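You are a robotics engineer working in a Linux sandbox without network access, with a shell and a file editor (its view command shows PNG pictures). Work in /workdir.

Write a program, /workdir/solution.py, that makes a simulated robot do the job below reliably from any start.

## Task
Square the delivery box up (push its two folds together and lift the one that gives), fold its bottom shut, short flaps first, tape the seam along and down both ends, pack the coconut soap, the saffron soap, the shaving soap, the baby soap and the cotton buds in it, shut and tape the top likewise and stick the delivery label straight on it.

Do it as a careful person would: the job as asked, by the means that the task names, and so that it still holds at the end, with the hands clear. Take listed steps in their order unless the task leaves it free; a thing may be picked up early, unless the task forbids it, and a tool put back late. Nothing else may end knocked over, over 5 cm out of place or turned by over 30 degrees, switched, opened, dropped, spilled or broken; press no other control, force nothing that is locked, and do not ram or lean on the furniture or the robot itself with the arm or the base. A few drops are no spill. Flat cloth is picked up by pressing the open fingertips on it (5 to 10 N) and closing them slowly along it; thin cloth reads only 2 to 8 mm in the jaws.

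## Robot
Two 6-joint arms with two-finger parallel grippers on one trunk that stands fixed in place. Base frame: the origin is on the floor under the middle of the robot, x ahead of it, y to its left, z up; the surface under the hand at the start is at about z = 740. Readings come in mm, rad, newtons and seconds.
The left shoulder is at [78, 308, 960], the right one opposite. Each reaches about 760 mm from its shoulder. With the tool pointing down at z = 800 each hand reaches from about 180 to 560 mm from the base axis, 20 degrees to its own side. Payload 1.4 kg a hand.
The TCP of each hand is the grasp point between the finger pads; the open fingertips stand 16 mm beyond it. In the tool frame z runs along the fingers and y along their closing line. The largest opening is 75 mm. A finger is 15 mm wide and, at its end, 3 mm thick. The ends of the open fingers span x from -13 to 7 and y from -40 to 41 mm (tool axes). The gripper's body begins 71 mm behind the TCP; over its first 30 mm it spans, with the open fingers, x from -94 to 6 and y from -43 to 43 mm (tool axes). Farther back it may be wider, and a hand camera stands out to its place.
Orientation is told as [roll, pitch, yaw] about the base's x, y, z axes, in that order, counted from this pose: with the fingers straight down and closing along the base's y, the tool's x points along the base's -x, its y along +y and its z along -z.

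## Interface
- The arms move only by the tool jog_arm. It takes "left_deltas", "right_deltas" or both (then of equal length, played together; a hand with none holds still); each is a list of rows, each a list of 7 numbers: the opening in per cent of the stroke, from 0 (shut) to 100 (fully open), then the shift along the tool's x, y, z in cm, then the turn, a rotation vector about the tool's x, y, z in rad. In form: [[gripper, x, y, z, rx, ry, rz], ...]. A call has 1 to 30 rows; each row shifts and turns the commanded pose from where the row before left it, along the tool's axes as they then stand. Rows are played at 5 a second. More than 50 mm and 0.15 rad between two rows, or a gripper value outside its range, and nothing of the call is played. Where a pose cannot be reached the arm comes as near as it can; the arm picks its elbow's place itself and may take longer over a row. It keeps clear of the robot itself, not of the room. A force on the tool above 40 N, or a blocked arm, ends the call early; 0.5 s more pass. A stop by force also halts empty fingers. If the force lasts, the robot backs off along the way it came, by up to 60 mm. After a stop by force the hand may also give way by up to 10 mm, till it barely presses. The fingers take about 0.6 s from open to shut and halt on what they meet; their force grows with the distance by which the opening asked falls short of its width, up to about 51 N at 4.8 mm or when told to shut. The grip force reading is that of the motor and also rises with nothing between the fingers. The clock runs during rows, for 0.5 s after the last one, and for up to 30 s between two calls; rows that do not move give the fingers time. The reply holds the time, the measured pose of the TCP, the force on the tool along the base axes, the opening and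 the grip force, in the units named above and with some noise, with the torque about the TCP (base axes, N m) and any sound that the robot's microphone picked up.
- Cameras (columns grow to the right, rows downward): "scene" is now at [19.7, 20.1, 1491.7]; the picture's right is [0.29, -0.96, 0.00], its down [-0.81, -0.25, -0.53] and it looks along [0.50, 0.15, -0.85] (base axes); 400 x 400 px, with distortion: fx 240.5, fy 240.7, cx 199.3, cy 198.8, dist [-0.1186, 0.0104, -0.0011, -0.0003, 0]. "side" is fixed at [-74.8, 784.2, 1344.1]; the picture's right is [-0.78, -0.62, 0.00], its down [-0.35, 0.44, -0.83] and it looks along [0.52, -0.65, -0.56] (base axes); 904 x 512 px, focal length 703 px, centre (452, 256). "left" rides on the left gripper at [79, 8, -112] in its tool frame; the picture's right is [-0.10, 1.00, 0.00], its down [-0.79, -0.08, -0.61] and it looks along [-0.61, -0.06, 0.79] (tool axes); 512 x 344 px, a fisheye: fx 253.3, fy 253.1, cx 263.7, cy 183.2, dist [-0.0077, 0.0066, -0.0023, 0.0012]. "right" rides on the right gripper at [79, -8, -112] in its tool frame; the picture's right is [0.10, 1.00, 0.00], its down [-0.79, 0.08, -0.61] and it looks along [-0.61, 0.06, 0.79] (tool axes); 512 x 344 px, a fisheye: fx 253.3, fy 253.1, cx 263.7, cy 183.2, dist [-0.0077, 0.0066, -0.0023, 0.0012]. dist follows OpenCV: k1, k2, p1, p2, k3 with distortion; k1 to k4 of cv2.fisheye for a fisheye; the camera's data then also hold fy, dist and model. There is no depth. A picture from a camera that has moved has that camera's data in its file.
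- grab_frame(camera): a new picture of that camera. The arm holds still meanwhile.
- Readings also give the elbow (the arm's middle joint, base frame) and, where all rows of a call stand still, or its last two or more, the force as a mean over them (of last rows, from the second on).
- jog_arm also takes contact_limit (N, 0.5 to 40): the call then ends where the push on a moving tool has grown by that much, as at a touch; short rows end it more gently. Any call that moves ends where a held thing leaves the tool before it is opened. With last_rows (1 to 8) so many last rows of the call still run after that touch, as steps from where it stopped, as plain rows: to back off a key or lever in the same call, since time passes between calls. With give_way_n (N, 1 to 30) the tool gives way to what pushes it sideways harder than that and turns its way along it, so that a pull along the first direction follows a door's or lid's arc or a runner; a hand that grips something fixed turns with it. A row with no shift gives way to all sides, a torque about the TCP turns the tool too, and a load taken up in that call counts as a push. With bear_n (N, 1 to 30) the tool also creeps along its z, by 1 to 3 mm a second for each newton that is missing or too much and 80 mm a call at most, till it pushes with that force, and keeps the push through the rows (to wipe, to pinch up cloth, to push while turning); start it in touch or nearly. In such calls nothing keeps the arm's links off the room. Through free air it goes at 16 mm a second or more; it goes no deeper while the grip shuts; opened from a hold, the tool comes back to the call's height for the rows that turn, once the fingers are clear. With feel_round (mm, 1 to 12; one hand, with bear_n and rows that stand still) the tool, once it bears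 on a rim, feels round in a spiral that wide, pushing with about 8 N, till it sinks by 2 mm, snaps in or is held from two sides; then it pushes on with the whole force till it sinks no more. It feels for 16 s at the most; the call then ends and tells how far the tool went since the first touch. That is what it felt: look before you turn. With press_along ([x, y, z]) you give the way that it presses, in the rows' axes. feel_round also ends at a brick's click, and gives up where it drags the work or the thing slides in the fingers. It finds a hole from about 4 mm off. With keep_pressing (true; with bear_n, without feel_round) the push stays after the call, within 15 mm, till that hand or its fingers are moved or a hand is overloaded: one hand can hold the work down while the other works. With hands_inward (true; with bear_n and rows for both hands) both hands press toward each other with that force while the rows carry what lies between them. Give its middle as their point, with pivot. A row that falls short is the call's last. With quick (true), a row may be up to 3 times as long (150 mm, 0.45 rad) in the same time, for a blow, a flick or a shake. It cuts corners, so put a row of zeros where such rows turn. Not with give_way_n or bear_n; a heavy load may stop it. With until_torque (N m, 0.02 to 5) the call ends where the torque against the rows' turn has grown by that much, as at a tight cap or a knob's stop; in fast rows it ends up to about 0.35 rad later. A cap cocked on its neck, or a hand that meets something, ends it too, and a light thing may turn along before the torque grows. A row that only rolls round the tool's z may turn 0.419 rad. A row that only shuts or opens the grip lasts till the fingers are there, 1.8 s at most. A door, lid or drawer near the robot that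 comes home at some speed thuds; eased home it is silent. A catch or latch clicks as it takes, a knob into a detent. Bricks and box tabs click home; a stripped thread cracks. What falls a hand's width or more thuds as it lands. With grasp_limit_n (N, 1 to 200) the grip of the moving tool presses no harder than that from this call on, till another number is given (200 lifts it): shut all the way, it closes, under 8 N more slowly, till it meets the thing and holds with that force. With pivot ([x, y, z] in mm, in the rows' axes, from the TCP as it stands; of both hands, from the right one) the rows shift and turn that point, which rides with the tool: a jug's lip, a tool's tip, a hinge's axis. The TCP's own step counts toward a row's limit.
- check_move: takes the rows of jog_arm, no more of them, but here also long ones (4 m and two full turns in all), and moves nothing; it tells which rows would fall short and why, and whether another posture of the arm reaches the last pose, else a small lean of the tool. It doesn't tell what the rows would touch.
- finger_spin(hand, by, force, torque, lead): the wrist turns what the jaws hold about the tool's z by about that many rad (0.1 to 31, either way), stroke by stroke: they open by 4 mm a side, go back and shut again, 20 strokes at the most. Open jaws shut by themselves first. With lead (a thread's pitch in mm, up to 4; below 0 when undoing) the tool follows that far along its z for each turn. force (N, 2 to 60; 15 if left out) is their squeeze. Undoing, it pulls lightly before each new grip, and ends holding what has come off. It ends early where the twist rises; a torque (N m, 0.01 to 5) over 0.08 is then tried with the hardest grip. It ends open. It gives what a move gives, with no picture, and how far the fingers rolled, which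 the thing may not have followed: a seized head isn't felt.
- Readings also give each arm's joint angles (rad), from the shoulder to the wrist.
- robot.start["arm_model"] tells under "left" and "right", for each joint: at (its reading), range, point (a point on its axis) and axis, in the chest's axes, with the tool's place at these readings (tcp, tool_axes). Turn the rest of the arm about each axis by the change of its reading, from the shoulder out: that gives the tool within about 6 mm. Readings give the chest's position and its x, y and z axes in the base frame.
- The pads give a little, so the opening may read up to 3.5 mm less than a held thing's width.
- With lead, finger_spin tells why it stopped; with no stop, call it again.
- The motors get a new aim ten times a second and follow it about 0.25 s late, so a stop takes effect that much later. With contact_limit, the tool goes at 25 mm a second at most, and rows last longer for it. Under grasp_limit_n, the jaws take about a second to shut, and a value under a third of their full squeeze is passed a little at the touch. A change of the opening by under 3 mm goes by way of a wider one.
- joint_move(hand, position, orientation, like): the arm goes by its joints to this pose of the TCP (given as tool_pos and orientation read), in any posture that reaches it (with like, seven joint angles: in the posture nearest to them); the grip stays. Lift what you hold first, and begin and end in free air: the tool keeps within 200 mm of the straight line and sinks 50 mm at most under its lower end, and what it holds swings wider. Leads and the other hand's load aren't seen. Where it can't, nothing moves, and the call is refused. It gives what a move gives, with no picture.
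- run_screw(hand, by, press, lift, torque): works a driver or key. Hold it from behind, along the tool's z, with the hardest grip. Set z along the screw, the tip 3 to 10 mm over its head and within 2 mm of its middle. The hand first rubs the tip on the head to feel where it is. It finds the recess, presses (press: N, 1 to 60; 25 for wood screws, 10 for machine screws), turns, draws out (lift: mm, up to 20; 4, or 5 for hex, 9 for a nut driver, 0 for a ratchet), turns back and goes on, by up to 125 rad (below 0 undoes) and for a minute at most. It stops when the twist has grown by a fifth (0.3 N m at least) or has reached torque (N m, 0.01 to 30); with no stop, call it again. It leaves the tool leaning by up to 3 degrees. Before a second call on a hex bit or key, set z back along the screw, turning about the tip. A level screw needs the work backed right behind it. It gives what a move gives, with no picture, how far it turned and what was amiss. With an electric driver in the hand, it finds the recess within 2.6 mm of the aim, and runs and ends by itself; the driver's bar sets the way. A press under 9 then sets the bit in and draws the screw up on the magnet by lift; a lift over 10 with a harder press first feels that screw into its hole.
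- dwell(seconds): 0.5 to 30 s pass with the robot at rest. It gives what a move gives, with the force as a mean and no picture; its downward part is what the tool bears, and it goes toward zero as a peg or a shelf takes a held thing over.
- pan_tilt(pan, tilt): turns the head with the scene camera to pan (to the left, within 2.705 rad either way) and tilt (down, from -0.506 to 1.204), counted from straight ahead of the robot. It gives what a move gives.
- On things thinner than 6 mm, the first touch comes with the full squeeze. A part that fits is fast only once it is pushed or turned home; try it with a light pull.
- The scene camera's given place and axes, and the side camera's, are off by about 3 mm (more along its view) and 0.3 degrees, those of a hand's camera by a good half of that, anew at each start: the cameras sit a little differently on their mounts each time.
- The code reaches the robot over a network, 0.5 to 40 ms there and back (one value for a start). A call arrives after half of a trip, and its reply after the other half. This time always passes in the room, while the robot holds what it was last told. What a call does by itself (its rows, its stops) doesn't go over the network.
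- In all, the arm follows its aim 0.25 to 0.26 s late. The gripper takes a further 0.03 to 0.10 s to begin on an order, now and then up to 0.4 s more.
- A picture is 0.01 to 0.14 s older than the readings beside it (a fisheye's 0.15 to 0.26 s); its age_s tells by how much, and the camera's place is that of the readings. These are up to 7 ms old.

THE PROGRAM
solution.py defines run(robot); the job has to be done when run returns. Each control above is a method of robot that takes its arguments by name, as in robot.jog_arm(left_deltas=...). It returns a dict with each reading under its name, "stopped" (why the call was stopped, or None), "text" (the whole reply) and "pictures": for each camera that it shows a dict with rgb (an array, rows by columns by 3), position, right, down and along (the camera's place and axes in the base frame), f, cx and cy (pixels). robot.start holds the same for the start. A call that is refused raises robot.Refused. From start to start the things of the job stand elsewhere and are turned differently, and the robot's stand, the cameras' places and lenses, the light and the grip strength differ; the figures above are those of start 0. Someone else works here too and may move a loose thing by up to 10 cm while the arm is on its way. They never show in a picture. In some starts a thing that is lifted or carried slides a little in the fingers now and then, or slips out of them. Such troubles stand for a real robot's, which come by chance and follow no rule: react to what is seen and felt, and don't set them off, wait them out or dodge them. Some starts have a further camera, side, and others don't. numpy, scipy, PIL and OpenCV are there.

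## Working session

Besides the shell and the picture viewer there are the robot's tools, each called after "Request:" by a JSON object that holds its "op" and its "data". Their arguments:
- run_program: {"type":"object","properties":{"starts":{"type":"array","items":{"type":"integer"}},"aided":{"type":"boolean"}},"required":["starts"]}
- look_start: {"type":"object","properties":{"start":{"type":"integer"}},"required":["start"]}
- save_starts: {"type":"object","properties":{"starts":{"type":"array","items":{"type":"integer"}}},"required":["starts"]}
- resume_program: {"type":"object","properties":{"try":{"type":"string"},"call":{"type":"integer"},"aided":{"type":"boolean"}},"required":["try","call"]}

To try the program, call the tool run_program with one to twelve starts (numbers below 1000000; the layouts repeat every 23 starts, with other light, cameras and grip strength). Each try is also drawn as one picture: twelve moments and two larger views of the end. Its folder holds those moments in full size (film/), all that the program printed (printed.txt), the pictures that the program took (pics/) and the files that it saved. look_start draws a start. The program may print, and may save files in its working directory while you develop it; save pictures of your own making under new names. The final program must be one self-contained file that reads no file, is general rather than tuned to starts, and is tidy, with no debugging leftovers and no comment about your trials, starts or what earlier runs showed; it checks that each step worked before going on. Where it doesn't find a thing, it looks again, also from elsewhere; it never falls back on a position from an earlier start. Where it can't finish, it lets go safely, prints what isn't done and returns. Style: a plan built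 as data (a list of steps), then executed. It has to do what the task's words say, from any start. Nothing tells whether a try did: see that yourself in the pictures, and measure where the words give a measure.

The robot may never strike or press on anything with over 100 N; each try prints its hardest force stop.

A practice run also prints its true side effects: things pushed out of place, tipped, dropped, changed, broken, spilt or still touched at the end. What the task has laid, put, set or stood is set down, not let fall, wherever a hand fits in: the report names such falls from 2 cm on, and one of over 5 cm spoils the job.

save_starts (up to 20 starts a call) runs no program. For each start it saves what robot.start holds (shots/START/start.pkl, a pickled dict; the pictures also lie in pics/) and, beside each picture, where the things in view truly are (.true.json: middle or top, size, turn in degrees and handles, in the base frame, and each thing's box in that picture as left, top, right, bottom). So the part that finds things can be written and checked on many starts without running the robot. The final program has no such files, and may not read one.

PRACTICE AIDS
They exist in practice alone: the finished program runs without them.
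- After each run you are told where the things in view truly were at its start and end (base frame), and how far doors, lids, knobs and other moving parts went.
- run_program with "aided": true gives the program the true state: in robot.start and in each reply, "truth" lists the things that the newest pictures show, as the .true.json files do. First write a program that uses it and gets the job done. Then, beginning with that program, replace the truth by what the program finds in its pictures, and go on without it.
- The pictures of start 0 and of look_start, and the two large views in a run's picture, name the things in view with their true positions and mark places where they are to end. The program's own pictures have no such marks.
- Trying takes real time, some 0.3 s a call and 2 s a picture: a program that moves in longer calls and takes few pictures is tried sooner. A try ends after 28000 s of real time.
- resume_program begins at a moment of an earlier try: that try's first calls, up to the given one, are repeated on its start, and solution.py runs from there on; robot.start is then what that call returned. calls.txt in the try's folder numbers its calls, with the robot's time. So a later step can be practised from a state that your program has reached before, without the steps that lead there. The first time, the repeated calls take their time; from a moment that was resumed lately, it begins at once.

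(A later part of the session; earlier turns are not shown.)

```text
truly, at the start (base frame, mm): coconut soap middle [414.0, 269.0, 766.0], turned 80.0 degrees; delivery box inside top [383.0, 111.0, 813.0], turned -92.0 degrees; saffron soap middle [472.0, 354.0, 766.0], turned 178.0 degrees; shaving soap middle [482.0, 278.0, 760.0], turned 126.0 degrees; baby soap middle [572.0, 323.0, 764.0], turned -74.0 degrees; cotton buds middle [629.0, 98.0, 762.0], turned 109.0 degrees; delivery label middle [380.0, -233.0, 815.0], turned -72.0 degrees; pink face cloth middle [431.0, -521.0, 760.0], its own corners [[365.0, -453.0, 748.0], [356.0, -580.0, 744.0], [508.0, -597.0, 745.0], [509.0, -419.0, 743.0]], 33% lying open; label feeder middle [416.0, -221.0, 777.0], turned -72.0 degrees; display hook middle [402.0, 503.0, 751.0], turned -92.0 degrees; display hook middle [402.0, 559.0, 751.0], turned -88.0 degrees; display hook middle [402.0, 442.0, 751.0], turned -87.0 degrees; cross bar middle [340.0, 760.0, 752.0], turned -89.0 degrees; header sign middle [398.0, 760.0, 778.0], turned -91.0 degrees; thumb nut middle [515.0, 505.0, 747.0], turned -90.0 degrees; thumb nut middle [515.0, 560.0, 747.0], turned -90.0 degrees
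truly, at the end (base frame, mm): delivery box middle [265.0, 60.0, 861.0], turned -16.0 degrees; coconut soap middle [320.0, 443.0, 766.0], turned -69.0 degrees; delivery box inside top [285.0, 129.0, 906.0], turned -16.0 degrees; saffron soap middle [438.0, 403.0, 766.0], turned 177.0 degrees; shaving soap middle [336.0, 349.0, 760.0], turned 99.0 degrees; baby soap middle [572.0, 323.0, 764.0], turned -74.0 degrees; cotton buds middle [629.0, 98.0, 762.0], turned 109.0 degrees; delivery label middle [380.0, -233.0, 815.0], turned -72.0 degrees; delivery box right bottom flap middle [350.0, 112.0, 908.0], turned to 89.7 degrees (shut 90.0, open 0.0); red tape gun middle [136.0, 174.0, 1075.0], turned -23.0 degrees; delivery box back bottom flap middle [297.0, 164.0, 912.0], turned to 90.0 degrees (shut 90.0, open 0.0); delivery box front bottom flap middle [275.0, 95.0, 912.0], turned to 90.0 degrees (shut 90.0, open 0.0); delivery box back wall middle [307.0, 198.0, 861.0], turned to 91.1 degrees (shut 90.0, open 0.0); delivery box left bottom flap middle [222.0, 147.0, 908.0], turned to 89.7 degrees (shut 90.0, open 0.0); delivery box back top flap middle [307.0, 198.0, 775.0], turned to 0.1 degrees (shut 90.0, open 0.0); delivery box front top flap middle [265.0, 61.0, 775.0], turned to 0.8 degrees (shut 90.0, open 0.0)
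truly, parts that move: delivery box left top flap turns from 90 (shut) to 0 (open) degrees: 0 at the start, 0 to 1.4 on the way, 1.1 at the end; delivery box left wall turns from 90 (shut) to 0 (open) degrees: 2 at the start, 2 to 135 on the way, 88.9 at the end; delivery box front top flap turns from 90 (shut) to 0 (open) degrees: 0 at the start, 0 to 2.6 on the way, 0.8 at the end; delivery box back wall turns from 90 (shut) to 0 (open) degrees: 178 at the start, 45 to 178 on the way, 91.1 at the end; delivery box back top flap turns from 90 (shut) to 0 (open) degrees: 0 at the start, -1.6 to 1.6 on the way, 0.1 at the end; delivery box left bottom flap turns from 90 (shut) to 0 (open) degrees: 0 at the start, 0 to 143.6 on the way, 89.7 at the end; delivery box front bottom flap turns from 90 (shut) to 0 (open) degrees: 0 at the start, 0 to 90.3 on the way, 90 at the end; delivery box back bottom flap turns from 90 (shut) to 0 (open) degrees: 0 at the start, -1.6 to 90.4 on the way, 90 at the end
FAILED step 10 call 590:

start 40: the program ran to its end; ended at 1133 s after 715 calls; force stops 0; side effects: order gun is still touched; picture: runs/106_start40/film.png
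truly, at the start (base frame, mm): delivery box middle [410.0, 150.0, 742.0], turned -90.0 degrees; coconut soap middle [256.0, 247.0, 766.0], turned -77.0 degrees; delivery box inside top [365.0, 150.0, 813.0], turned -90.0 degrees; saffron soap middle [413.0, 339.0, 766.0], turned -84.0 degrees; shaving soap middle [573.0, 131.0, 760.0], turned -145.0 degrees; baby soap middle [557.0, 419.0, 764.0], turned 158.0 degrees; cotton buds middle [565.0, 296.0, 762.0], turned 86.0 degrees; delivery label middle [313.0, -185.0, 815.0], turned -90.0 degrees; pink face cloth middle [381.0, -471.0, 760.0], its own corners [[315.0, -403.0, 748.0], [306.0, -530.0, 744.0], [458.0, -547.0, 745.0], [459.0, -369.0, 743.0]], 33% lying open; delivery box left bottom flap middle [328.0, 180.0, 748.0], turned to 0.0 degrees (shut 90.0, open 0.0); label feeder middle [351.0, -185.0, 777.0], turned -90.0 degrees; delivery box front bottom flap middle [324.0, 150.0, 742.0], turned to 0.0 degrees (shut 90.0, open 0.0); delivery box left wall middle [410.0, 180.0, 748.0], turned to 2.0 degrees (shut 90.0, open 0.0); delivery box left top flap middle [492.0, 180.0, 748.0], turned to 0.0 degrees (shut 90.0, open 0.0); delivery box front top flap middle [496.0, 150.0, 742.0], turned to 0.0 degrees (shut 90.0, open 0.0); display hook middle [352.0, 492.0, 751.0], turned -87.0 degrees
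truly, at the end (base frame, mm): delivery box middle [327.0, 51.0, 861.0], turned -4.0 degrees; coconut soap middle [276.0, 378.0, 766.0], turned 86.0 degrees; delivery box inside top [332.0, 122.0, 906.0], turned -4.0 degrees; saffron soap middle [335.0, 376.0, 766.0], turned -101.0 degrees; shaving soap middle [407.0, 436.0, 760.0], turned -103.0 degrees; baby soap middle [557.0, 419.0, 764.0], turned 158.0 degrees; cotton buds middle [565.0, 296.0, 762.0], turned 86.0 degrees; delivery label middle [313.0, -185.0, 815.0], turned -90.0 degrees; red tape gun middle [423.0, 112.0, 1134.0], turned -4.0 degrees; delivery box back bottom flap middle [338.0, 158.0, 912.0], turned to 89.5 degrees (shut 90.0, open 0.0); delivery box left bottom flap middle [267.0, 126.0, 908.0], turned to 89.7 degrees (shut 90.0, open 0.0); delivery box back wall middle [340.0, 194.0, 861.0], turned to 91.5 degrees (shut 90.0, open 0.0); delivery box front bottom flap middle [329.0, 86.0, 912.0], turned to 90.0 degrees (shut 90.0, open 0.0); delivery box right bottom flap middle [399.0, 119.0, 908.0], turned to 89.7 degrees (shut 90.0, open 0.0); delivery box left wall middle [232.0, 130.0, 861.0], turned to 88.5 degrees (shut 90.0, open 0.0); delivery box right wall middle [435.0, 115.0, 861.0], turned to 88.5 degrees (shut 90.0, open 0.0)
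truly, parts that move: delivery box left bottom flap turns from 90 (shut) to 0 (open) degrees: 0 at the start, 0 to 144.3 on the way, 89.7 at the end; delivery box front bottom flap turns from 90 (shut) to 0 (open) degrees: 0 at the start, 0 to 90.3 on the way, 90 at the end; delivery box left wall turns from 90 (shut) to 0 (open) degrees: 2 at the start, 2 to 135 on the way, 88.5 at the end; delivery box left top flap turns from 90 (shut) to 0 (open) degrees: 0 at the start, 0 to 0.2 on the way, 0.1 at the end; delivery box front top flap turns from 90 (shut) to 0 (open) degrees: 0 at the start, 0 to 1.1 on the way, 0.8 at the end; delivery box back wall turns from 90 (shut) to 0 (open) degrees: 178 at the start, 45 to 178 on the way, 91.5 at the end; delivery box back top flap turns from 90 (shut) to 0 (open) degrees: 0 at the start, 0 to 1.5 on the way, 0.1 at the end; delivery box right top flap turns from 90 (shut) to 0 (open) degrees: -0 at the start, -0 to -0 on the way, 0 at the end
FAILED step 10 call 715:

start 43: the program ran to its end; ended at 818 s after 479 calls; force stops 0; side effects: order carton left is still touched; order gun is still touched; picture: runs/106_start43/film.png
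truly, at the start (base frame, mm): coconut soap middle [514.0, 236.0, 766.0], turned -64.0 degrees; delivery box inside top [393.0, 61.0, 813.0], turned -90.0 degrees; saffron soap middle [394.0, 216.0, 766.0], turned -34.0 degrees; shaving soap middle [698.0, 341.0, 760.0], turned 79.0 degrees; baby soap middle [621.0, 70.0, 764.0], turned 67.0 degrees; cotton buds middle [652.0, 242.0, 762.0], turned -93.0 degrees; delivery label middle [456.0, -300.0, 815.0], turned -77.0 degrees; pink face cloth middle [481.0, -571.0, 760.0], its own corners [[416.0, -503.0, 748.0], [407.0, -630.0, 744.0], [559.0, -647.0, 745.0], [559.0, -469.0, 743.0]], 33% lying open; label feeder middle [493.0, -292.0, 777.0], turned -77.0 degrees; delivery box left bottom flap middle [355.0, 91.0, 748.0], turned to 0.0 degrees (shut 90.0, open 0.0); delivery box front bottom flap middle [351.0, 61.0, 742.0], turned to 0.0 degrees (shut 90.0, open 0.0); delivery box left wall middle [437.0, 91.0, 748.0], turned to 2.0 degrees (shut 90.0, open 0.0); display hook middle [452.0, 392.0, 751.0], turned -87.0 degrees; teal face cloth middle [675.0, -571.0, 759.0], its own corners [[605.0, -502.0, 747.0], [596.0, -630.0, 744.0], [760.0, -640.0, 743.0], [753.0, -470.0, 743.0]], 34% lying open; delivery box left top flap middle [520.0, 91.0, 748.0], turned to 0.0 degrees (shut 90.0, open 0.0); display hook middle [452.0, 454.0, 751.0], turned -92.0 degrees
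truly, at the end (base frame, mm): delivery box middle [273.0, 6.0, 847.0], turned 2.0 degrees; coconut soap middle [536.0, 288.0, 766.0], turned -67.0 degrees; delivery box inside top [250.0, 77.0, 886.0], turned 2.0 degrees; saffron soap middle [371.0, 344.0, 766.0], turned -112.0 degrees; shaving soap middle [698.0, 341.0, 760.0], turned 79.0 degrees; baby soap middle [621.0, 70.0, 764.0], turned 67.0 degrees; cotton buds middle [652.0, 242.0, 762.0], turned -93.0 degrees; delivery label middle [456.0, -300.0, 815.0], turned -77.0 degrees; red tape gun middle [310.0, -70.0, 1085.0], turned 117.0 degrees; delivery box back bottom flap middle [250.0, 114.0, 893.0], turned to 89.7 degrees (shut 90.0, open 0.0); delivery box back wall middle [273.0, 149.0, 847.0], turned to 91.7 degrees (shut 90.0, open 0.0); delivery box right bottom flap middle [309.0, 80.0, 920.0], turned to 89.7 degrees (shut 90.0, open 0.0); delivery box front bottom flap middle [248.0, 41.0, 892.0], turned to 90.0 degrees (shut 90.0, open 0.0); delivery box left bottom flap middle [193.0, 75.0, 857.0], turned to 89.7 degrees (shut 90.0, open 0.0); delivery box right wall middle [363.0, 81.0, 896.0], turned to 88.3 degrees (shut 90.0, open 0.0); delivery box back top flap middle [314.0, 149.0, 771.0], turned to 0.4 degrees (shut 90.0, open 0.0)
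truly, parts that move: delivery box left bottom flap turns from 90 (shut) to 0 (open) degrees: 0 at the start, 0 to 138.8 on the way, 89.7 at the end; delivery box front bottom flap turns from 90 (shut) to 0 (open) degrees: 0 at the start, -1.6 to 90.3 on the way, 90 at the end; delivery box left wall turns from 90 (shut) to 0 (open) degrees: 2 at the start, 2 to 135 on the way, 88.3 at the end; delivery box left top flap turns from 90 (shut) to 0 (open) degrees: 0 at the start, 0 to 0.6 on the way, 0.5 at the end; delivery box back bottom flap turns from 90 (shut) to 0 (open) degrees: 0 at the start, 0 to 90.3 on the way, 89.7 at the end; delivery box front top flap turns from 90 (shut) to 0 (open) degrees: 0 at the start, 0 to 1 on the way, 0.6 at the end; delivery box back wall turns from 90 (shut) to 0 (open) degrees: 178 at the start, 45 to 178 on the way, 91.7 at the end; delivery box right bottom flap turns from 90 (shut) to 0 (open) degrees: -0 at the start, -0 to 138.4 on the way, 89.7 at the end
FAILED step 10 call 479:

start 38: the program ran to its end; ended at 2032 s after 1210 calls; force stops 0; side effects: none; picture: runs/106_start38/film.png
truly, at the start (base frame, mm): delivery box middle [510.0, 200.0, 742.0], turned -90.0 degrees; coconut soap middle [381.0, 387.0, 766.0], turned -164.0 degrees; delivery box inside top [465.0, 200.0, 813.0], turned -90.0 degrees; saffron soap middle [682.0, 191.0, 766.0], turned 144.0 degrees; shaving soap middle [601.0, 343.0, 760.0], turned 98.0 degrees; baby soap middle [486.0, 488.0, 764.0], turned 4.0 degrees; cotton buds middle [653.0, 465.0, 762.0], turned 56.0 degrees; delivery label middle [413.0, -135.0, 815.0], turned -90.0 degrees; delivery box back bottom flap middle [424.0, 60.0, 751.0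], turned to 0.0 degrees (shut 90.0, open 0.0); label feeder middle [451.0, -135.0, 777.0], turned -90.0 degrees; delivery box left bottom flap middle [428.0, 230.0, 748.0], turned to 0.0 degrees (shut 90.0, open 0.0); delivery box front bottom flap middle [424.0, 200.0, 742.0], turned to 0.0 degrees (shut 90.0, open 0.0); delivery box back wall middle [510.0, 60.0, 751.0], turned to 178.0 degrees (shut 90.0, open 0.0); delivery box left wall middle [510.0, 230.0, 748.0], turned to 2.0 degrees (shut 90.0, open 0.0); delivery box back top flap middle [596.0, 60.0, 751.0], turned to 0.0 degrees (shut 90.0, open 0.0); delivery box left top flap middle [592.0, 230.0, 748.0], turned to 0.0 degrees (shut 90.0, open 0.0)
truly, at the end (base frame, mm): delivery box middle [452.0, 198.0, 792.0], turned -1.0 degrees; coconut soap middle [507.0, 176.0, 773.0], turned -5.0 degrees; delivery box inside top [450.0, 126.0, 748.0], turned -1.0 degrees; saffron soap middle [501.0, 74.0, 773.0], turned 0.0 degrees; shaving soap middle [406.0, 103.0, 767.0], turned 179.0 degrees; baby soap middle [503.0, 129.0, 771.0], turned 178.0 degrees; cotton buds middle [402.0, 154.0, 769.0], turned -3.0 degrees; delivery label middle [457.0, 162.0, 845.0], turned -91.0 degrees; display hook middle [452.0, 542.0, 751.0], turned -87.0 degrees; pink face cloth middle [481.0, -421.0, 760.0], its own corners [[415.0, -353.0, 748.0], [406.0, -480.0, 744.0], [558.0, -497.0, 745.0], [559.0, -319.0, 743.0]], 33% lying open; display hook middle [452.0, 603.0, 751.0], turned -92.0 degrees; display hook middle [452.0, 659.0, 751.0], turned -88.0 degrees; red price ticket middle [565.0, 535.0, 755.0], turned -87.0 degrees; thumb nut middle [565.0, 605.0, 747.0], turned -90.0 degrees; purple bath sock middle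 [530.0, -674.0, 745.0], its own corners (two of the hem, then the upper outer ends) [[411.0, -576.0, 748.0], [500.0, -739.0, 746.0], [682.0, -737.0, 747.0], [679.0, -675.0, 750.0]], the middle of its top edge [514.0, -656.0, 745.0], 100% lying open
truly, parts that move: delivery box back bottom flap turns from 90 (shut) to 0 (open) degrees: 0 at the start, -1.7 to 90.4 on the way, 90 at the end; delivery box left bottom flap turns from 90 (shut) to 0 (open) degrees: 0 at the start, 0 to 144.7 on the way, 89.7 at the end; delivery box front bottom flap turns from 90 (shut) to 0 (open) degrees: 0 at the start, 0 to 90.3 on the way, 90 at the end; delivery box back wall turns from 90 (shut) to 0 (open) degrees: 178 at the start, 45 to 178 on the way, 90.8 at the end; delivery box left wall turns from 90 (shut) to 0 (open) degrees: 2 at the start, 2 to 135 on the way, 89.2 at the end; delivery box back top flap turns from 90 (shut) to 0 (open) degrees: 0 at the start, -0.7 to 90.3 on the way, 89.8 at the end; delivery box left top flap turns from 90 (shut) to 0 (open) degrees: 0 at the start, -0.1 to 122 on the way, 89.9 at the end; delivery box front top flap turns from 90 (shut) to 0 (open) degrees: 0 at the start, -1.6 to 90.3 on the way, 90.3 at the end
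done 1210 2032

start 32: the program ran to its end; ended at 2025 s after 1215 calls; force stops 2, the hardest at 40 N; side effects: order label is still touched; picture: runs/106_start32/film.png
truly, at the start (base frame, mm): delivery box middle [312.0, 64.0, 742.0], turned -78.0 degrees; coconut soap middle [274.0, 240.0, 766.0], turned -108.0 degrees; delivery box inside top [268.0, 54.0, 813.0], turned -78.0 degrees; saffron soap middle [363.0, 229.0, 766.0], turned 80.0 degrees; shaving soap middle [527.0, 27.0, 760.0], turned 174.0 degrees; baby soap middle [465.0, 234.0, 764.0], turned 142.0 degrees; cotton buds middle [535.0, 114.0, 762.0], turned 97.0 degrees; delivery label middle [312.0, -307.0, 815.0], turned -114.0 degrees; delivery box back bottom flap middle [257.0, -91.0, 751.0], turned to 0.0 degrees (shut 90.0, open 0.0); delivery box back wall middle [342.0, -73.0, 751.0], turned to 178.0 degrees (shut 90.0, open 0.0); display hook middle [302.0, 342.0, 751.0], turned -87.0 degrees; delivery box front bottom flap middle [227.0, 45.0, 742.0], turned to 0.0 degrees (shut 90.0, open 0.0); red price ticket middle [415.0, 335.0, 755.0], turned -87.0 degrees; delivery box left top flap middle [386.0, 111.0, 748.0], turned to 0.0 degrees (shut 90.0, open 0.0); delivery box left wall middle [305.0, 93.0, 748.0], turned to 2.0 degrees (shut 90.0, open 0.0); delivery box back top flap middle [426.0, -55.0, 751.0], turned to 0.0 degrees (shut 90.0, open 0.0)
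truly, at the end (base frame, mm): delivery box middle [439.0, 29.0, 792.0], turned 178.0 degrees; coconut soap middle [492.0, 149.0, 773.0], turned 175.0 degrees; saffron soap middle [486.0, 47.0, 773.0], turned 0.0 degrees; shaving soap middle [395.0, 75.0, 767.0], turned 177.0 degrees; baby soap middle [490.0, 99.0, 771.0], turned -2.0 degrees; cotton buds middle [391.0, 130.0, 769.0], turned -2.0 degrees; delivery label middle [309.0, -315.0, 839.0], turned -117.0 degrees; label feeder middle [347.0, -321.0, 777.0], turned -114.0 degrees; display hook middle [302.0, 459.0, 751.0], turned -88.0 degrees; header sign middle [298.0, 660.0, 778.0], turned -91.0 degrees; display hook middle [302.0, 404.0, 751.0], turned -92.0 degrees; cross bar middle [240.0, 660.0, 752.0], turned -89.0 degrees; display hook middle [302.0, 342.0, 751.0], turned -87.0 degrees; pink face cloth middle [331.0, -621.0, 760.0], its own corners [[266.0, -553.0, 748.0], [257.0, -680.0, 744.0], [409.0, -697.0, 745.0], [409.0, -519.0, 743.0]], 33% lying open; thumb nut middle [415.0, 460.0, 747.0], turned -90.0 degrees; red tape gun middle [571.0, -279.0, 769.0], turned -67.0 degrees
truly, parts that move: delivery box back bottom flap turns from 90 (shut) to 0 (open) degrees: 0 at the start, -1.4 to 90.3 on the way, 90 at the end; delivery box back wall turns from 90 (shut) to 0 (open) degrees: 178 at the start, 45 to 178 on the way, 90.6 at the end; delivery box front bottom flap turns from 90 (shut) to 0 (open) degrees: 0 at the start, 0 to 90.3 on the way, 90 at the end; delivery box left top flap turns from 90 (shut) to 0 (open) degrees: 0 at the start, 0 to 123.1 on the way, 89.7 at the end; delivery box left wall turns from 90 (shut) to 0 (open) degrees: 2 at the start, 2 to 135 on the way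, 89.4 at the end; delivery box back top flap turns from 90 (shut) to 0 (open) degrees: 0 at the start, -1.3 to 90.3 on the way, 89.8 at the end; delivery box front top flap turns from 90 (shut) to 0 (open) degrees: 0 at the start, -1.5 to 90.3 on the way, 90.1 at the end; delivery box left bottom flap turns from 90 (shut) to 0 (open) degrees: 0 at the start, 0 to 141.3 on the way, 89.7 at the end
FAILED step 27 call 1214

start 41: the program ran to its end; ended at 2227 s after 1306 calls; force stops 0; side effects: none; picture: runs/106_start41/film.png
truly, at the start (base frame, mm): delivery box middle [488.0, 178.0, 742.0], turned -80.0 degrees; coconut soap middle [406.0, 412.0, 766.0], turned 115.0 degrees; delivery box inside top [444.0, 170.0, 814.0], turned -80.0 degrees; saffron soap middle [305.0, 161.0, 766.0], turned -100.0 degrees; shaving soap middle [481.0, 344.0, 760.0], turned -115.0 degrees; baby soap middle [358.0, 320.0, 764.0], turned -85.0 degrees; cotton buds middle [569.0, 410.0, 762.0], turned -6.0 degrees; delivery label middle [400.0, -200.0, 815.0], turned -95.0 degrees; delivery box back bottom flap middle [427.0, 25.0, 750.0], turned to 0.0 degrees (shut 90.0, open 0.0); delivery box right bottom flap middle [436.0, -4.0, 744.0], turned to -0.0 degrees (shut 90.0, open 0.0); delivery box left bottom flap middle [401.0, 193.0, 749.0], turned to 0.0 degrees (shut 90.0, open 0.0); delivery box front bottom flap middle [403.0, 163.0, 742.0], turned to 0.0 degrees (shut 90.0, open 0.0); display hook middle [402.0, 492.0, 751.0], turned -87.0 degrees; delivery box back wall middle [512.0, 40.0, 750.0], turned to 178.0 degrees (shut 90.0, open 0.0); delivery box left wall middle [482.0, 207.0, 749.0], turned to 2.0 degrees (shut 90.0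, open 0.0); delivery box right wall middle [517.0, 10.0, 744.0], turned to 2.0 degrees (shut 90.0, open 0.0)
truly, at the end (base frame, mm): delivery box middle [421.0, 50.0, 792.0], turned 179.0 degrees; coconut soap middle [372.0, 80.0, 773.0], turned 177.0 degrees; delivery box inside top [423.0, 121.0, 748.0], turned 179.0 degrees; saffron soap middle [372.0, 172.0, 773.0], turned -178.0 degrees; shaving soap middle [468.0, 141.0, 767.0], turned 179.0 degrees; baby soap middle [368.0, 119.0, 771.0], turned -2.0 degrees; cotton buds middle [470.0, 91.0, 769.0], turned 179.0 degrees; delivery label middle [423.0, 86.0, 845.0], turned -90.0 degrees; display hook middle [402.0, 492.0, 751.0], turned -87.0 degrees; display hook middle [402.0, 553.0, 751.0], turned -92.0 degrees; pink face cloth middle [431.0, -471.0, 760.0], its own corners [[365.0, -403.0, 748.0], [356.0, -530.0, 744.0], [508.0, -547.0, 745.0], [509.0, -369.0, 743.0]], 33% lying open; display hook middle [402.0, 609.0, 751.0], turned -88.0 degrees; red price ticket middle [515.0, 485.0, 755.0], turned -87.0 degrees; thumb nut middle [515.0, 555.0, 747.0], turned -90.0 degrees; thumb nut middle [515.0, 610.0, 747.0], turned -90.0 degrees; cross bar middle [340.0, 810.0, 752.0], turned -89.0 degrees
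truly, parts that move: delivery box back bottom flap turns from 90 (shut) to 0 (open) degrees: 0 at the start, -1.6 to 90.3 on the way, 90 at the end; delivery box right bottom flap turns from 90 (shut) to 0 (open) degrees: -0 at the start, -0 to 142.2 on the way, 89.7 at the end; delivery box left bottom flap turns from 90 (shut) to 0 (open) degrees: 0 at the start, 0 to 144.6 on the way, 89.7 at the end; delivery box front bottom flap turns from 90 (shut) to 0 (open) degrees: 0 at the start, 0 to 90.3 on the way, 90 at the end; delivery box back wall turns from 90 (shut) to 0 (open) degrees: 178 at the start, 45 to 178 on the way, 90.4 at the end; delivery box left wall turns from 90 (shut) to 0 (open) degrees: 2 at the start, 2 to 135 on the way, 89.6 at the end; delivery box right wall turns from 90 (shut) to 0 (open) degrees: 2 at the start, 2 to 135 on the way, 89.6 at the end; delivery box front top flap turns from 90 (shut) to 0 (open) degrees: 0 at the start, -1.5 to 90.3 on the way, 90.2 at the end
done 1306 2227

start 30: the program ran to its end; ended at 2196 s after 1260 calls; force stops 0; side effects: none; picture: runs/106_start30/film.png
truly, at the start (base frame, mm): delivery box middle [377.0, 28.0, 742.0], turned -106.0 degrees; coconut soap middle [497.0, 286.0, 766.0], turned -32.0 degrees; delivery box inside top [334.0, 41.0, 813.0], turned -106.0 degrees; saffron soap middle [403.0, 223.0, 766.0], turned -107.0 degrees; shaving soap middle [488.0, 185.0, 760.0], turned 162.0 degrees; baby soap middle [566.0, 103.0, 764.0], turned -153.0 degrees; cotton buds middle [390.0, 326.0, 762.0], turned -175.0 degrees; delivery label middle [305.0, -319.0, 815.0], turned -72.0 degrees; delivery box back bottom flap middle [256.0, -83.0, 751.0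], turned to 0.0 degrees (shut 90.0, open 0.0); header sign middle [348.0, 710.0, 778.0], turned -91.0 degrees; display hook middle [352.0, 509.0, 751.0], turned -88.0 degrees; cross bar middle [290.0, 710.0, 752.0], turned -89.0 degrees; delivery box right bottom flap middle [252.0, -113.0, 744.0], turned to -0.0 degrees (shut 90.0, open 0.0); delivery box back wall middle [339.0, -106.0, 751.0], turned to 178.0 degrees (shut 90.0, open 0.0); delivery box front bottom flap middle [294.0, 52.0, 742.0], turned to 0.0 degrees (shut 90.0, open 0.0); delivery box left bottom flap middle [306.0, 80.0, 748.0], turned to 0.0 degrees (shut 90.0, open 0.0)
truly, at the end (base frame, mm): delivery box middle [382.0, 2.0, 792.0], turned 173.0 degrees; coconut soap middle [446.0, 117.0, 773.0], turned 169.0 degrees; delivery box inside top [390.0, 73.0, 748.0], turned 173.0 degrees; shaving soap middle [341.0, 51.0, 767.0], turned -3.0 degrees; baby soap middle [441.0, 67.0, 771.0], turned -7.0 degrees; delivery label middle [386.0, 37.0, 845.0], turned -95.0 degrees; pink face cloth middle [381.0, -571.0, 760.0], its own corners [[315.0, -503.0, 748.0], [306.0, -630.0, 744.0], [458.0, -647.0, 745.0], [459.0, -469.0, 743.0]], 33% lying open; display hook middle [352.0, 509.0, 751.0], turned -88.0 degrees; display hook middle [352.0, 453.0, 751.0], turned -92.0 degrees; display hook middle [352.0, 392.0, 751.0], turned -87.0 degrees; header sign middle [348.0, 710.0, 778.0], turned -91.0 degrees; cross bar middle [290.0, 710.0, 752.0], turned -89.0 degrees; label feeder middle [341.0, -307.0, 777.0], turned -72.0 degrees; thumb nut middle [465.0, 510.0, 747.0], turned -90.0 degrees; thumb nut middle [465.0, 455.0, 747.0], turned -90.0 degrees; red price ticket middle [465.0, 385.0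, 755.0], turned -87.0 degrees
truly, parts that move: delivery box back bottom flap turns from 90 (shut) to 0 (open) degrees: 0 at the start, -1.6 to 90.3 on the way, 90 at the end; delivery box right bottom flap turns from 90 (shut) to 0 (open) degrees: -0 at the start, -0 to 141.2 on the way, 89.7 at the end; delivery box back wall turns from 90 (shut) to 0 (open) degrees: 178 at the start, 45 to 178 on the way, 90.8 at the end; delivery box front bottom flap turns from 90 (shut) to 0 (open) degrees: 0 at the start, 0 to 90.3 on the way, 90 at the end; delivery box left bottom flap turns from 90 (shut) to 0 (open) degrees: 0 at the start, 0 to 142.2 on the way, 89.7 at the end; delivery box left wall turns from 90 (shut) to 0 (open) degrees: 2 at the start, 2 to 135 on the way, 89.2 at the end; delivery box left top flap turns from 90 (shut) to 0 (open) degrees: 0 at the start, 0 to 117.8 on the way, 89.7 at the end; delivery box front top flap turns from 90 (shut) to 0 (open) degrees: 0 at the start, -1.5 to 90.3 on the way, 90 at the end
done 1260 2196

start 33: the program ran to its end; ended at 1675 s after 1000 calls; force stops 0; side effects: none; picture: runs/106_start33/film.png
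truly, at the start (base frame, mm): delivery box middle [402.0, 87.0, 742.0], turned -91.0 degrees; coconut soap middle [417.0, 260.0, 766.0], turned 170.0 degrees; delivery box inside top [357.0, 88.0, 813.0], turned -91.0 degrees; saffron soap middle [532.0, 393.0, 766.0], turned 111.0 degrees; shaving soap middle [291.0, 264.0, 760.0], turned 147.0 degrees; baby soap middle [511.0, 242.0, 764.0], turned -62.0 degrees; cotton buds middle [576.0, 264.0, 762.0], turned -91.0 degrees; delivery label middle [309.0, -257.0, 815.0], turned -101.0 degrees; delivery box back bottom flap middle [313.0, -51.0, 751.0], turned to 0.0 degrees (shut 90.0, open 0.0); delivery box right bottom flap middle [316.0, -81.0, 744.0], turned to -0.0 degrees (shut 90.0, open 0.0); delivery box back wall middle [399.0, -53.0, 751.0], turned to 178.0 degrees (shut 90.0, open 0.0); display hook middle [352.0, 442.0, 751.0], turned -87.0 degrees; delivery box front bottom flap middle [316.0, 89.0, 742.0], turned to 0.0 degrees (shut 90.0, open 0.0); delivery box right wall middle [398.0, -83.0, 744.0], turned to 2.0 degrees (shut 90.0, open 0.0); delivery box left bottom flap middle [320.0, 119.0, 748.0], turned to 0.0 degrees (shut 90.0, open 0.0); red price ticket middle [465.0, 435.0, 755.0], turned -87.0 degrees
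truly, at the end (base frame, mm): delivery box middle [438.0, 26.0, 792.0], turned 179.0 degrees; coconut soap middle [388.0, 52.0, 773.0], turned 175.0 degrees; delivery box inside top [439.0, 98.0, 748.0], turned 179.0 degrees; saffron soap middle [391.0, 149.0, 773.0], turned 180.0 degrees; shaving soap middle [486.0, 129.0, 767.0], turned -2.0 degrees; baby soap middle [386.0, 98.0, 771.0], turned -2.0 degrees; cotton buds middle [486.0, 71.0, 769.0], turned 178.0 degrees; delivery label middle [439.0, 62.0, 845.0], turned -90.0 degrees; pink face cloth middle [381.0, -521.0, 760.0], its own corners [[316.0, -453.0, 748.0], [307.0, -580.0, 744.0], [459.0, -597.0, 745.0], [459.0, -419.0, 743.0]], 33% lying open; display hook middle [352.0, 504.0, 751.0], turned -92.0 degrees; display hook middle [352.0, 559.0, 751.0], turned -88.0 degrees; display hook middle [352.0, 442.0, 751.0], turned -87.0 degrees; thumb nut middle [465.0, 505.0, 747.0], turned -90.0 degrees; thumb nut middle [465.0, 560.0, 747.0], turned -90.0 degrees; red price ticket middle [465.0, 435.0, 755.0], turned -87.0 degrees; header sign middle [348.0, 760.0, 778.0], turned -91.0 degrees
truly, parts that move: delivery box back bottom flap turns from 90 (shut) to 0 (open) degrees: 0 at the start, 0 to 90.3 on the way, 90 at the end; delivery box right bottom flap turns from 90 (shut) to 0 (open) degrees: -0 at the start, -0 to 143.3 on the way, 89.7 at the end; delivery box back wall turns from 90 (shut) to 0 (open) degrees: 178 at the start, 45 to 178 on the way, 90.8 at the end; delivery box front bottom flap turns from 90 (shut) to 0 (open) degrees: 0 at the start, -1.8 to 90.3 on the way, 90 at the end; delivery box right wall turns from 90 (shut) to 0 (open) degrees: 2 at the start, 2 to 135 on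 the way, 89.2 at the end; delivery box left bottom flap turns from 90 (shut) to 0 (open) degrees: 0 at the start, 0 to 144.1 on the way, 89.7 at the end; delivery box back top flap turns from 90 (shut) to 0 (open) degrees: 0 at the start, -0.3 to 90.3 on the way, 89.9 at the end; delivery box left wall turns from 90 (shut) to 0 (open) degrees: 2 at the start, 2 to 135 on the way, 89.2 at the end
done 1000 1675

start 42: the program ran to its end; ended at 1902 s after 1115 calls; force stops 0; side effects: none; picture: runs/106_start42/film.png
truly, at the start (base frame, mm): coconut soap middle [429.0, 468.0, 766.0], turned -85.0 degrees; delivery box inside top [470.0, 158.0, 814.0], turned -73.0 degrees; saffron soap middle [455.0, 369.0, 766.0], turned 79.0 degrees; shaving soap middle [608.0, 447.0, 760.0], turned 49.0 degrees; baby soap middle [507.0, 457.0, 764.0], turned -159.0 degrees; cotton buds middle [686.0, 249.0, 762.0], turned -96.0 degrees; delivery label middle [426.0, -172.0, 815.0], turned -102.0 degrees; delivery box back bottom flap middle [471.0, 13.0, 750.0], turned to 0.0 degrees (shut 90.0, open 0.0); delivery box front bottom flap middle [430.0, 147.0, 742.0], turned to 0.0 degrees (shut 90.0, open 0.0); delivery box left bottom flap middle [426.0, 177.0, 748.0], turned to 0.0 degrees (shut 90.0, open 0.0); label feeder middle [463.0, -180.0, 777.0], turned -102.0 degrees; delivery box back wall middle [553.0, 37.0, 750.0], turned to 178.0 degrees (shut 90.0, open 0.0); delivery box right wall middle [562.0, 8.0, 744.0], turned to 2.0 degrees (shut 90.0, open 0.0); delivery box left wall middle [504.0, 200.0, 748.0], turned to 2.0 degrees (shut 90.0, open 0.0); display hook middle [452.0, 542.0, 751.0], turned -87.0 degrees; display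 hook middle [452.0, 603.0, 751.0], turned -92.0 degrees
truly, at the end (base frame, mm): delivery box middle [434.0, 186.0, 792.0], turned 1.0 degrees; delivery box inside top [435.0, 114.0, 748.0], turned 1.0 degrees; saffron soap middle [382.0, 165.0, 773.0], turned -177.0 degrees; shaving soap middle [480.0, 144.0, 767.0], turned -180.0 degrees; baby soap middle [386.0, 111.0, 771.0], turned -179.0 degrees; cotton buds middle [486.0, 89.0, 769.0], turned 179.0 degrees; delivery label middle [437.0, 151.0, 845.0], turned -89.0 degrees; display hook middle [452.0, 542.0, 751.0], turned -87.0 degrees; pink face cloth middle [481.0, -421.0, 760.0], its own corners [[415.0, -353.0, 748.0], [406.0, -480.0, 744.0], [558.0, -497.0, 745.0], [559.0, -319.0, 743.0]], 33% lying open; display hook middle [452.0, 603.0, 751.0], turned -92.0 degrees; display hook middle [452.0, 659.0, 751.0], turned -88.0 degrees; red price ticket middle [565.0, 535.0, 755.0], turned -87.0 degrees
truly, parts that move: delivery box back bottom flap turns from 90 (shut) to 0 (open) degrees: 0 at the start, -1.4 to 90.3 on the way, 90 at the end; delivery box front bottom flap turns from 90 (shut) to 0 (open) degrees: 0 at the start, 0 to 90.3 on the way, 90 at the end; delivery box left bottom flap turns from 90 (shut) to 0 (open) degrees: 0 at the start, 0 to 144.4 on the way, 89.7 at the end; delivery box back wall turns from 90 (shut) to 0 (open) degrees: 178 at the start, 45 to 178 on the way, 90.7 at the end; delivery box right wall turns from 90 (shut) to 0 (open) degrees: 2 at the start, 2 to 135 on the way, 89.3 at the end; delivery box left wall turns from 90 (shut) to 0 (open) degrees: 2 at the start, 2 to 135 on the way, 89.3 at the end; delivery box left top flap turns from 90 (shut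) to 0 (open) degrees: 0 at the start, 0 to 123.1 on the way, 89.9 at the end; delivery box front top flap turns from 90 (shut) to 0 (open) degrees: 0 at the start, 0 to 90.3 on the way, 90.2 at the end
done 1115 1902
```

```bash
cd /workdir; cat dev/st.sh; R=106; . dev/st.sh; for s in 37 40 43; do echo "== $s"; R=106 st $s 10 40 220; done
```

```text
st () 
{ 
    awk -v a="STEP $2 " -v b="STEP $(($2+1)) " 'index($0,a)==1{p=1} index($0,b)==1{p=0} p' runs/${R:-092}_start$1/log.txt | head -${3:-14} | cut -c1-${4:-330}
}
== 37
STEP 10 call 360 t 640: tape the bottom seam down its near end 
   364 box 0.77 [0 0 0 88] | err [3 -2 1] f=90 b=90 l=90 c=89 
   364 hold gun 0.73 [0.26 -0.04 -0.25] [-0.53 0.28 0.17] [0.44 0.99 0.76] 
   364 helper 27 [34 4.8 -28] 
  ! 368 jog_arm ['the left forearm leant on something, up to 6 N'] 
  ! 369 joint_move ['the left forearm leant on something, up to 5 N'] | S | missed 2 
   389 box 0.84 [-1 2 -3 88] | err [2 -2 1] f=90 b=90 l=90 c=89 
   389 hold gun 0.57 [-0.38 -0.11 -1.8] [-0.06 -1.5 0.59] [0.09 0.14 0.62] 
   389 helper 38 [33 30 2.6] | missed 2 
   411 box 0.85 [-44 11 -3 88] | err [1 -2 1] f=90 b=90 l=90 c=89 
   411 hold gun 0.76 [-0.65 -0.08 1.1] [-0.09 -0.27 -0.29] [0.34 0.05 0.50] 
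   411 helper 26 [15 35 25] | missed 2 
   426 TROUBLE too little tape came off on the box's end tape_end:305 | S 
   433 box 0.75 [-33 8 -3 88] | err [3 -2 1] f=90 r=90 b=90 l=90 c=89 
   449 box 0.93 [-1 0 0 88] | err [2 -3 1] f=90 r=90 b=90 l=90 c=89 
   449 hold gun 0.77 [0.40 0.18 0.38] [-0.49 0.81 0.26] [0.40 0.67 0.86] 
   449 helper 27 [43 35 -30] | S | missed 2 
   473 box 0.94 [8 3 -3 88] | err [2 -2 1] f=90 r=90 b=90 l=90 c=89 
   473 hold gun 0.48 [-0.44 -0.04 -0.35] [-0.11 -0.68 -0.25] [-0.03 0.06 0.12] 
   473 helper 12 [45 45 -30] | rS | missed 2 
   494 box 0.86 [-3 -5 3 88] | err [3 -2 1] f=90 b=90 l=90 c=89 
   494 hold gun 0.52 [0.36 -0.24 -0.63] [0.34 -0.12 0.07] [0.41 0.00 0.14] 
   494 helper 29 [43 35 -30] | S | missed 2 
   510 TROUBLE too little tape came off on the box's end tape_end:305 | S 
   518 box 0.77 [0 3 -3 88] | err [2 -2 1] f=90 r=90 b=90 l=90 c=89 
   534 box 0.92 [1 1 0 88] | err [2 -1 1] f=90 r=90 b=90 l=90 c=89 
   534 hold gun 0.73 [6.2 0.20 0.11] [0.06 -1.3 -0.00] [0.36 0.42 0.55] 
   534 helper 18 [45 45 -30] | rS | S | missed 2 
   558 box 0.88 [-5 -5 3 88] | err [2 -1 1] f=90 b=90 l=90 c=89 
   558 hold gun 0.56 [-0.41 0.12 -0.25] [0.16 -0.47 0.02] [-0.02 -0.06 -0.03] 
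   558 helper 26 [33 30 2.6] | rS | S | missed 2 
   580 box 0.89 [-54 15 -2 88] | err [1 -2 1] f=90 r=90 b=90 l=90 c=89 
   580 hold gun 0.43 [-0.23 0.05 -1.1] [0.18 0.11 0.72] [-0.65 0.19 -0.25] 
   580 helper 19 [45 45 -30] 
  ! 584 jog_arm ["right hand out of reach, approached as far as the arm can: row 8 (row 8: the arm would meet the robot's body; short by 7.0 mm and 0.052 rad)", 'the right forearm leant on something, up to 11 N'] 
  ! 585 joint_move ['the right forearm leant on something, up to 9 N'] 
   586 TROUBLE a hand could not go all the way tape_end:302 down_the_near_end:360 arrive:246 follow:234 play:193 
  ! 590 joint_move ['the right forearm leant on something, up to 8 N'] 
   590 TROUBLE the left camera has no place to look from recover:227 see_flaps:277 see_box:143 watch_box:138 stand_back:134 view_of:128 
FAILED step 10 call 590: Trouble('the left camera has no place to look from') attempt:234 recover:227 see_flaps:277 see_box:143 watch_box:138 stand_back:134 view_of:128 
== 40
STEP 10 call 418 t 712: tape the bottom seam down its near end 
   422 box 0.77 [0 0 0 88] | err [1 0 1] f=90 r=90 b=90 l=90 c=89 
   422 hold gun 0.57 [-0.26 -0.09 -0.08] [0.18 0.26 0.38] [0.03 0.46 0.06] 
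   422 helper 28 [34 4.8 -28] | S | missed 3 
   448 box 0.84 [-12 0 0 88] | err [2 0 1] f=90 r=90 b=90 l=90 c=89 
   448 hold gun 0.57 [-0.89 -0.04 1.1] [-0.40 -1.9 -1.4] [-0.31 0.02 0.08] 
   448 helper 35 [34 4.8 -28] | rS | missed 2 
   473 box 0.84 [-10 0 0 88] | err [1 -3 1] f=90 r=90 b=90 l=90 c=89 
   473 hold gun 0.55 [0.45 0.06 -0.11] [0.23 0.25 0.19] [-0.17 0.06 -0.20] 
   473 helper 35 [34 4.8 -28] | missed 2 
   493 TROUBLE too little tape came off on the box's end tape_end:305 | S 
   500 box 0.79 [-1 1 -2 88] | err [0 -1 1] f=90 r=90 b=90 l=90 c=89 
   516 box 0.91 [1 -1 0 88] | err [1 -2 1] f=90 r=90 b=90 l=90 c=89 
   516 hold gun 0.66 [6.7 0.13 -1.4] [0.44 0.36 0.49] [-0.12 0.45 -0.31] 
   516 helper 30 [34 4.8 -28] | rS | missed 2 
   546 box 0.76 [-13 2 0 88] | err [4 0 1] f=90 b=90 l=90 c=89 
   546 hold gun 0.52 [-0.51 0.17 -0.14] [0.26 -0.53 -0.26] [-0.46 0.01 -0.44] 
   546 helper 34 [34 4.8 -28] | S | missed 2 
   573 box 0.76 [-11 -2 1 88] | err [3 0 1] f=90 b=90 l=90 c=88 
   573 hold gun 0.44 [-1.3 0.00 0.43] [-0.17 -1.5 -0.51] [-0.47 -0.23 -0.57] 
   573 helper 36 [34 4.8 -28] | rS | missed 2 
   594 TROUBLE too little tape came off on the box's end tape_end:305 | S 
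   602 box 0.78 [-14 1 0 88] | err [1 -1 1] f=90 r=90 b=90 l=90 c=88 
   618 box 0.93 [0 -1 0 88] | err [1 -2 1] f=90 r=90 b=90 l=90 c=88 
   618 hold gun 0.58 [1.6 0.08 -0.42] [-0.09 1.9 0.50] [-0.36 0.67 -0.62] 
   618 helper 36 [34 4.8 -28] | rS | missed 2 
   648 box 0.80 [-16 1 0 88] | err [2 -2 1] f=90 r=90 b=90 l=90 c=88 
   648 hold gun 0.64 [-1.2 -0.02 -0.22] [-0.16 -0.50 0.57] [-0.47 0.03 -0.27] 
   648 helper 35 [34 4.8 -28] | S | missed 2 
   675 box 0.83 [-19 4 -1 88] | err [-3 0 1] f=90 r=90 b=90 l=90 c=88 
   675 hold gun 0.76 [-1.1 -0.32 2.1] [-0.62 -1.6 -1.00] [-0.37 -0.12 -0.34] 
   675 helper 36 [34 4.8 -28] | rS | missed 2 
   697 TROUBLE too little tape came off on the box's end tape_end:305 | S 
   704 box 0.77 [-12 1 0 87] | err [2 -1 1] f=90 r=90 b=90 l=90 c=88 
   715 TROUBLE the left camera has no place to look from tape_end:299 ready_to_tape:269 leave_the_seam:257 stand_back:134 view_of:128 
FAILED step 10 call 715: Trouble('the left camera has no place to look from') attempt:235 tape_end:299 ready_to_tape:269 leave_the_seam:257 stand_back:134 view_of:128 
== 43
STEP 10 call 331 t 593: tape the bottom seam down its near end 
   335 box 0.78 [0 0 0 90] | err [2 0 1] f=90 b=90 l=90 c=88 
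   335 hold gun 0.75 [0.07 0.02 -0.07] [-0.32 0.02 -0.02] [0.56 0.53 0.67] 
   335 helper 31 [34 4.8 -28] 
  ! 339 jog_arm ['the left forearm leant on something, up to 6 N'] 
  ! 340 joint_move ['the left forearm leant on something, up to 5 N'] | S | missed 2 
   358 box 0.79 [-5 1 1 90] | err [-3 2 1] f=90 b=90 l=90 c=88 
   358 hold gun 0.79 [-0.49 0.07 -0.15] [0.14 -1.0 0.05] [0.49 0.07 0.50] 
   358 helper 35 [34 4.8 -28] | S | missed 2 
   382 box 0.71 [-4 -3 0 90] | err [-3 1 1] f=90 b=90 l=90 c=88 
   382 hold gun 0.74 [0.31 0.26 0.39] [0.27 0.31 -0.20] [0.52 -0.12 0.39] 
   382 helper 35 [34 4.8 -28] | S | missed 2 
   402 TROUBLE too little tape came off on the box's end tape_end:305 
   409 box 0.68 [-1 -4 0 89] | err [2 0 1] f=90 b=90 l=90 c=88 
   415 box 0.96 [-1 -1 0 89] | err [1 -1 1] f=90 b=90 l=90 c=88 
   415 hold gun 0.62 [0.77 -0.19 0.64] [-0.47 0.70 0.34] [0.30 1.2 0.38] 
   415 helper 34 [34 4.8 -28] 
  ! 436 jog_arm ['the left forearm leant on something, up to 5 N'] | missed 1 
   444 box 0.84 [-42 2 2 89] | err [1 1 1] f=90 b=90 l=90 c=88 
   444 hold gun 0.73 [-0.72 -0.09 -0.21] [-0.00 -0.96 -0.24] [0.44 -0.00 0.33] 
   444 helper 35 [34 4.8 -28] | S | missed 2 
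   465 box 0.32 [-78 13 -30 89] 
   465 TROUBLE the box does not look as it should tape_end:299 ready_to_tape:271 see_box:174 | S 
   473 box 0.50 [-116 4 5 87] 
   473 TROUBLE the box does not look as it should recover:227 see_flaps:277 see_box:174 
   479 box 0.50 [-116 3 5 88] 
   479 TROUBLE the box does not look as it should recover:227 see_flaps:277 see_box:174 
FAILED step 10 call 479: Trouble('the box does not look as it should') attempt:234 recover:227 see_flaps:277 see_box:174 
```

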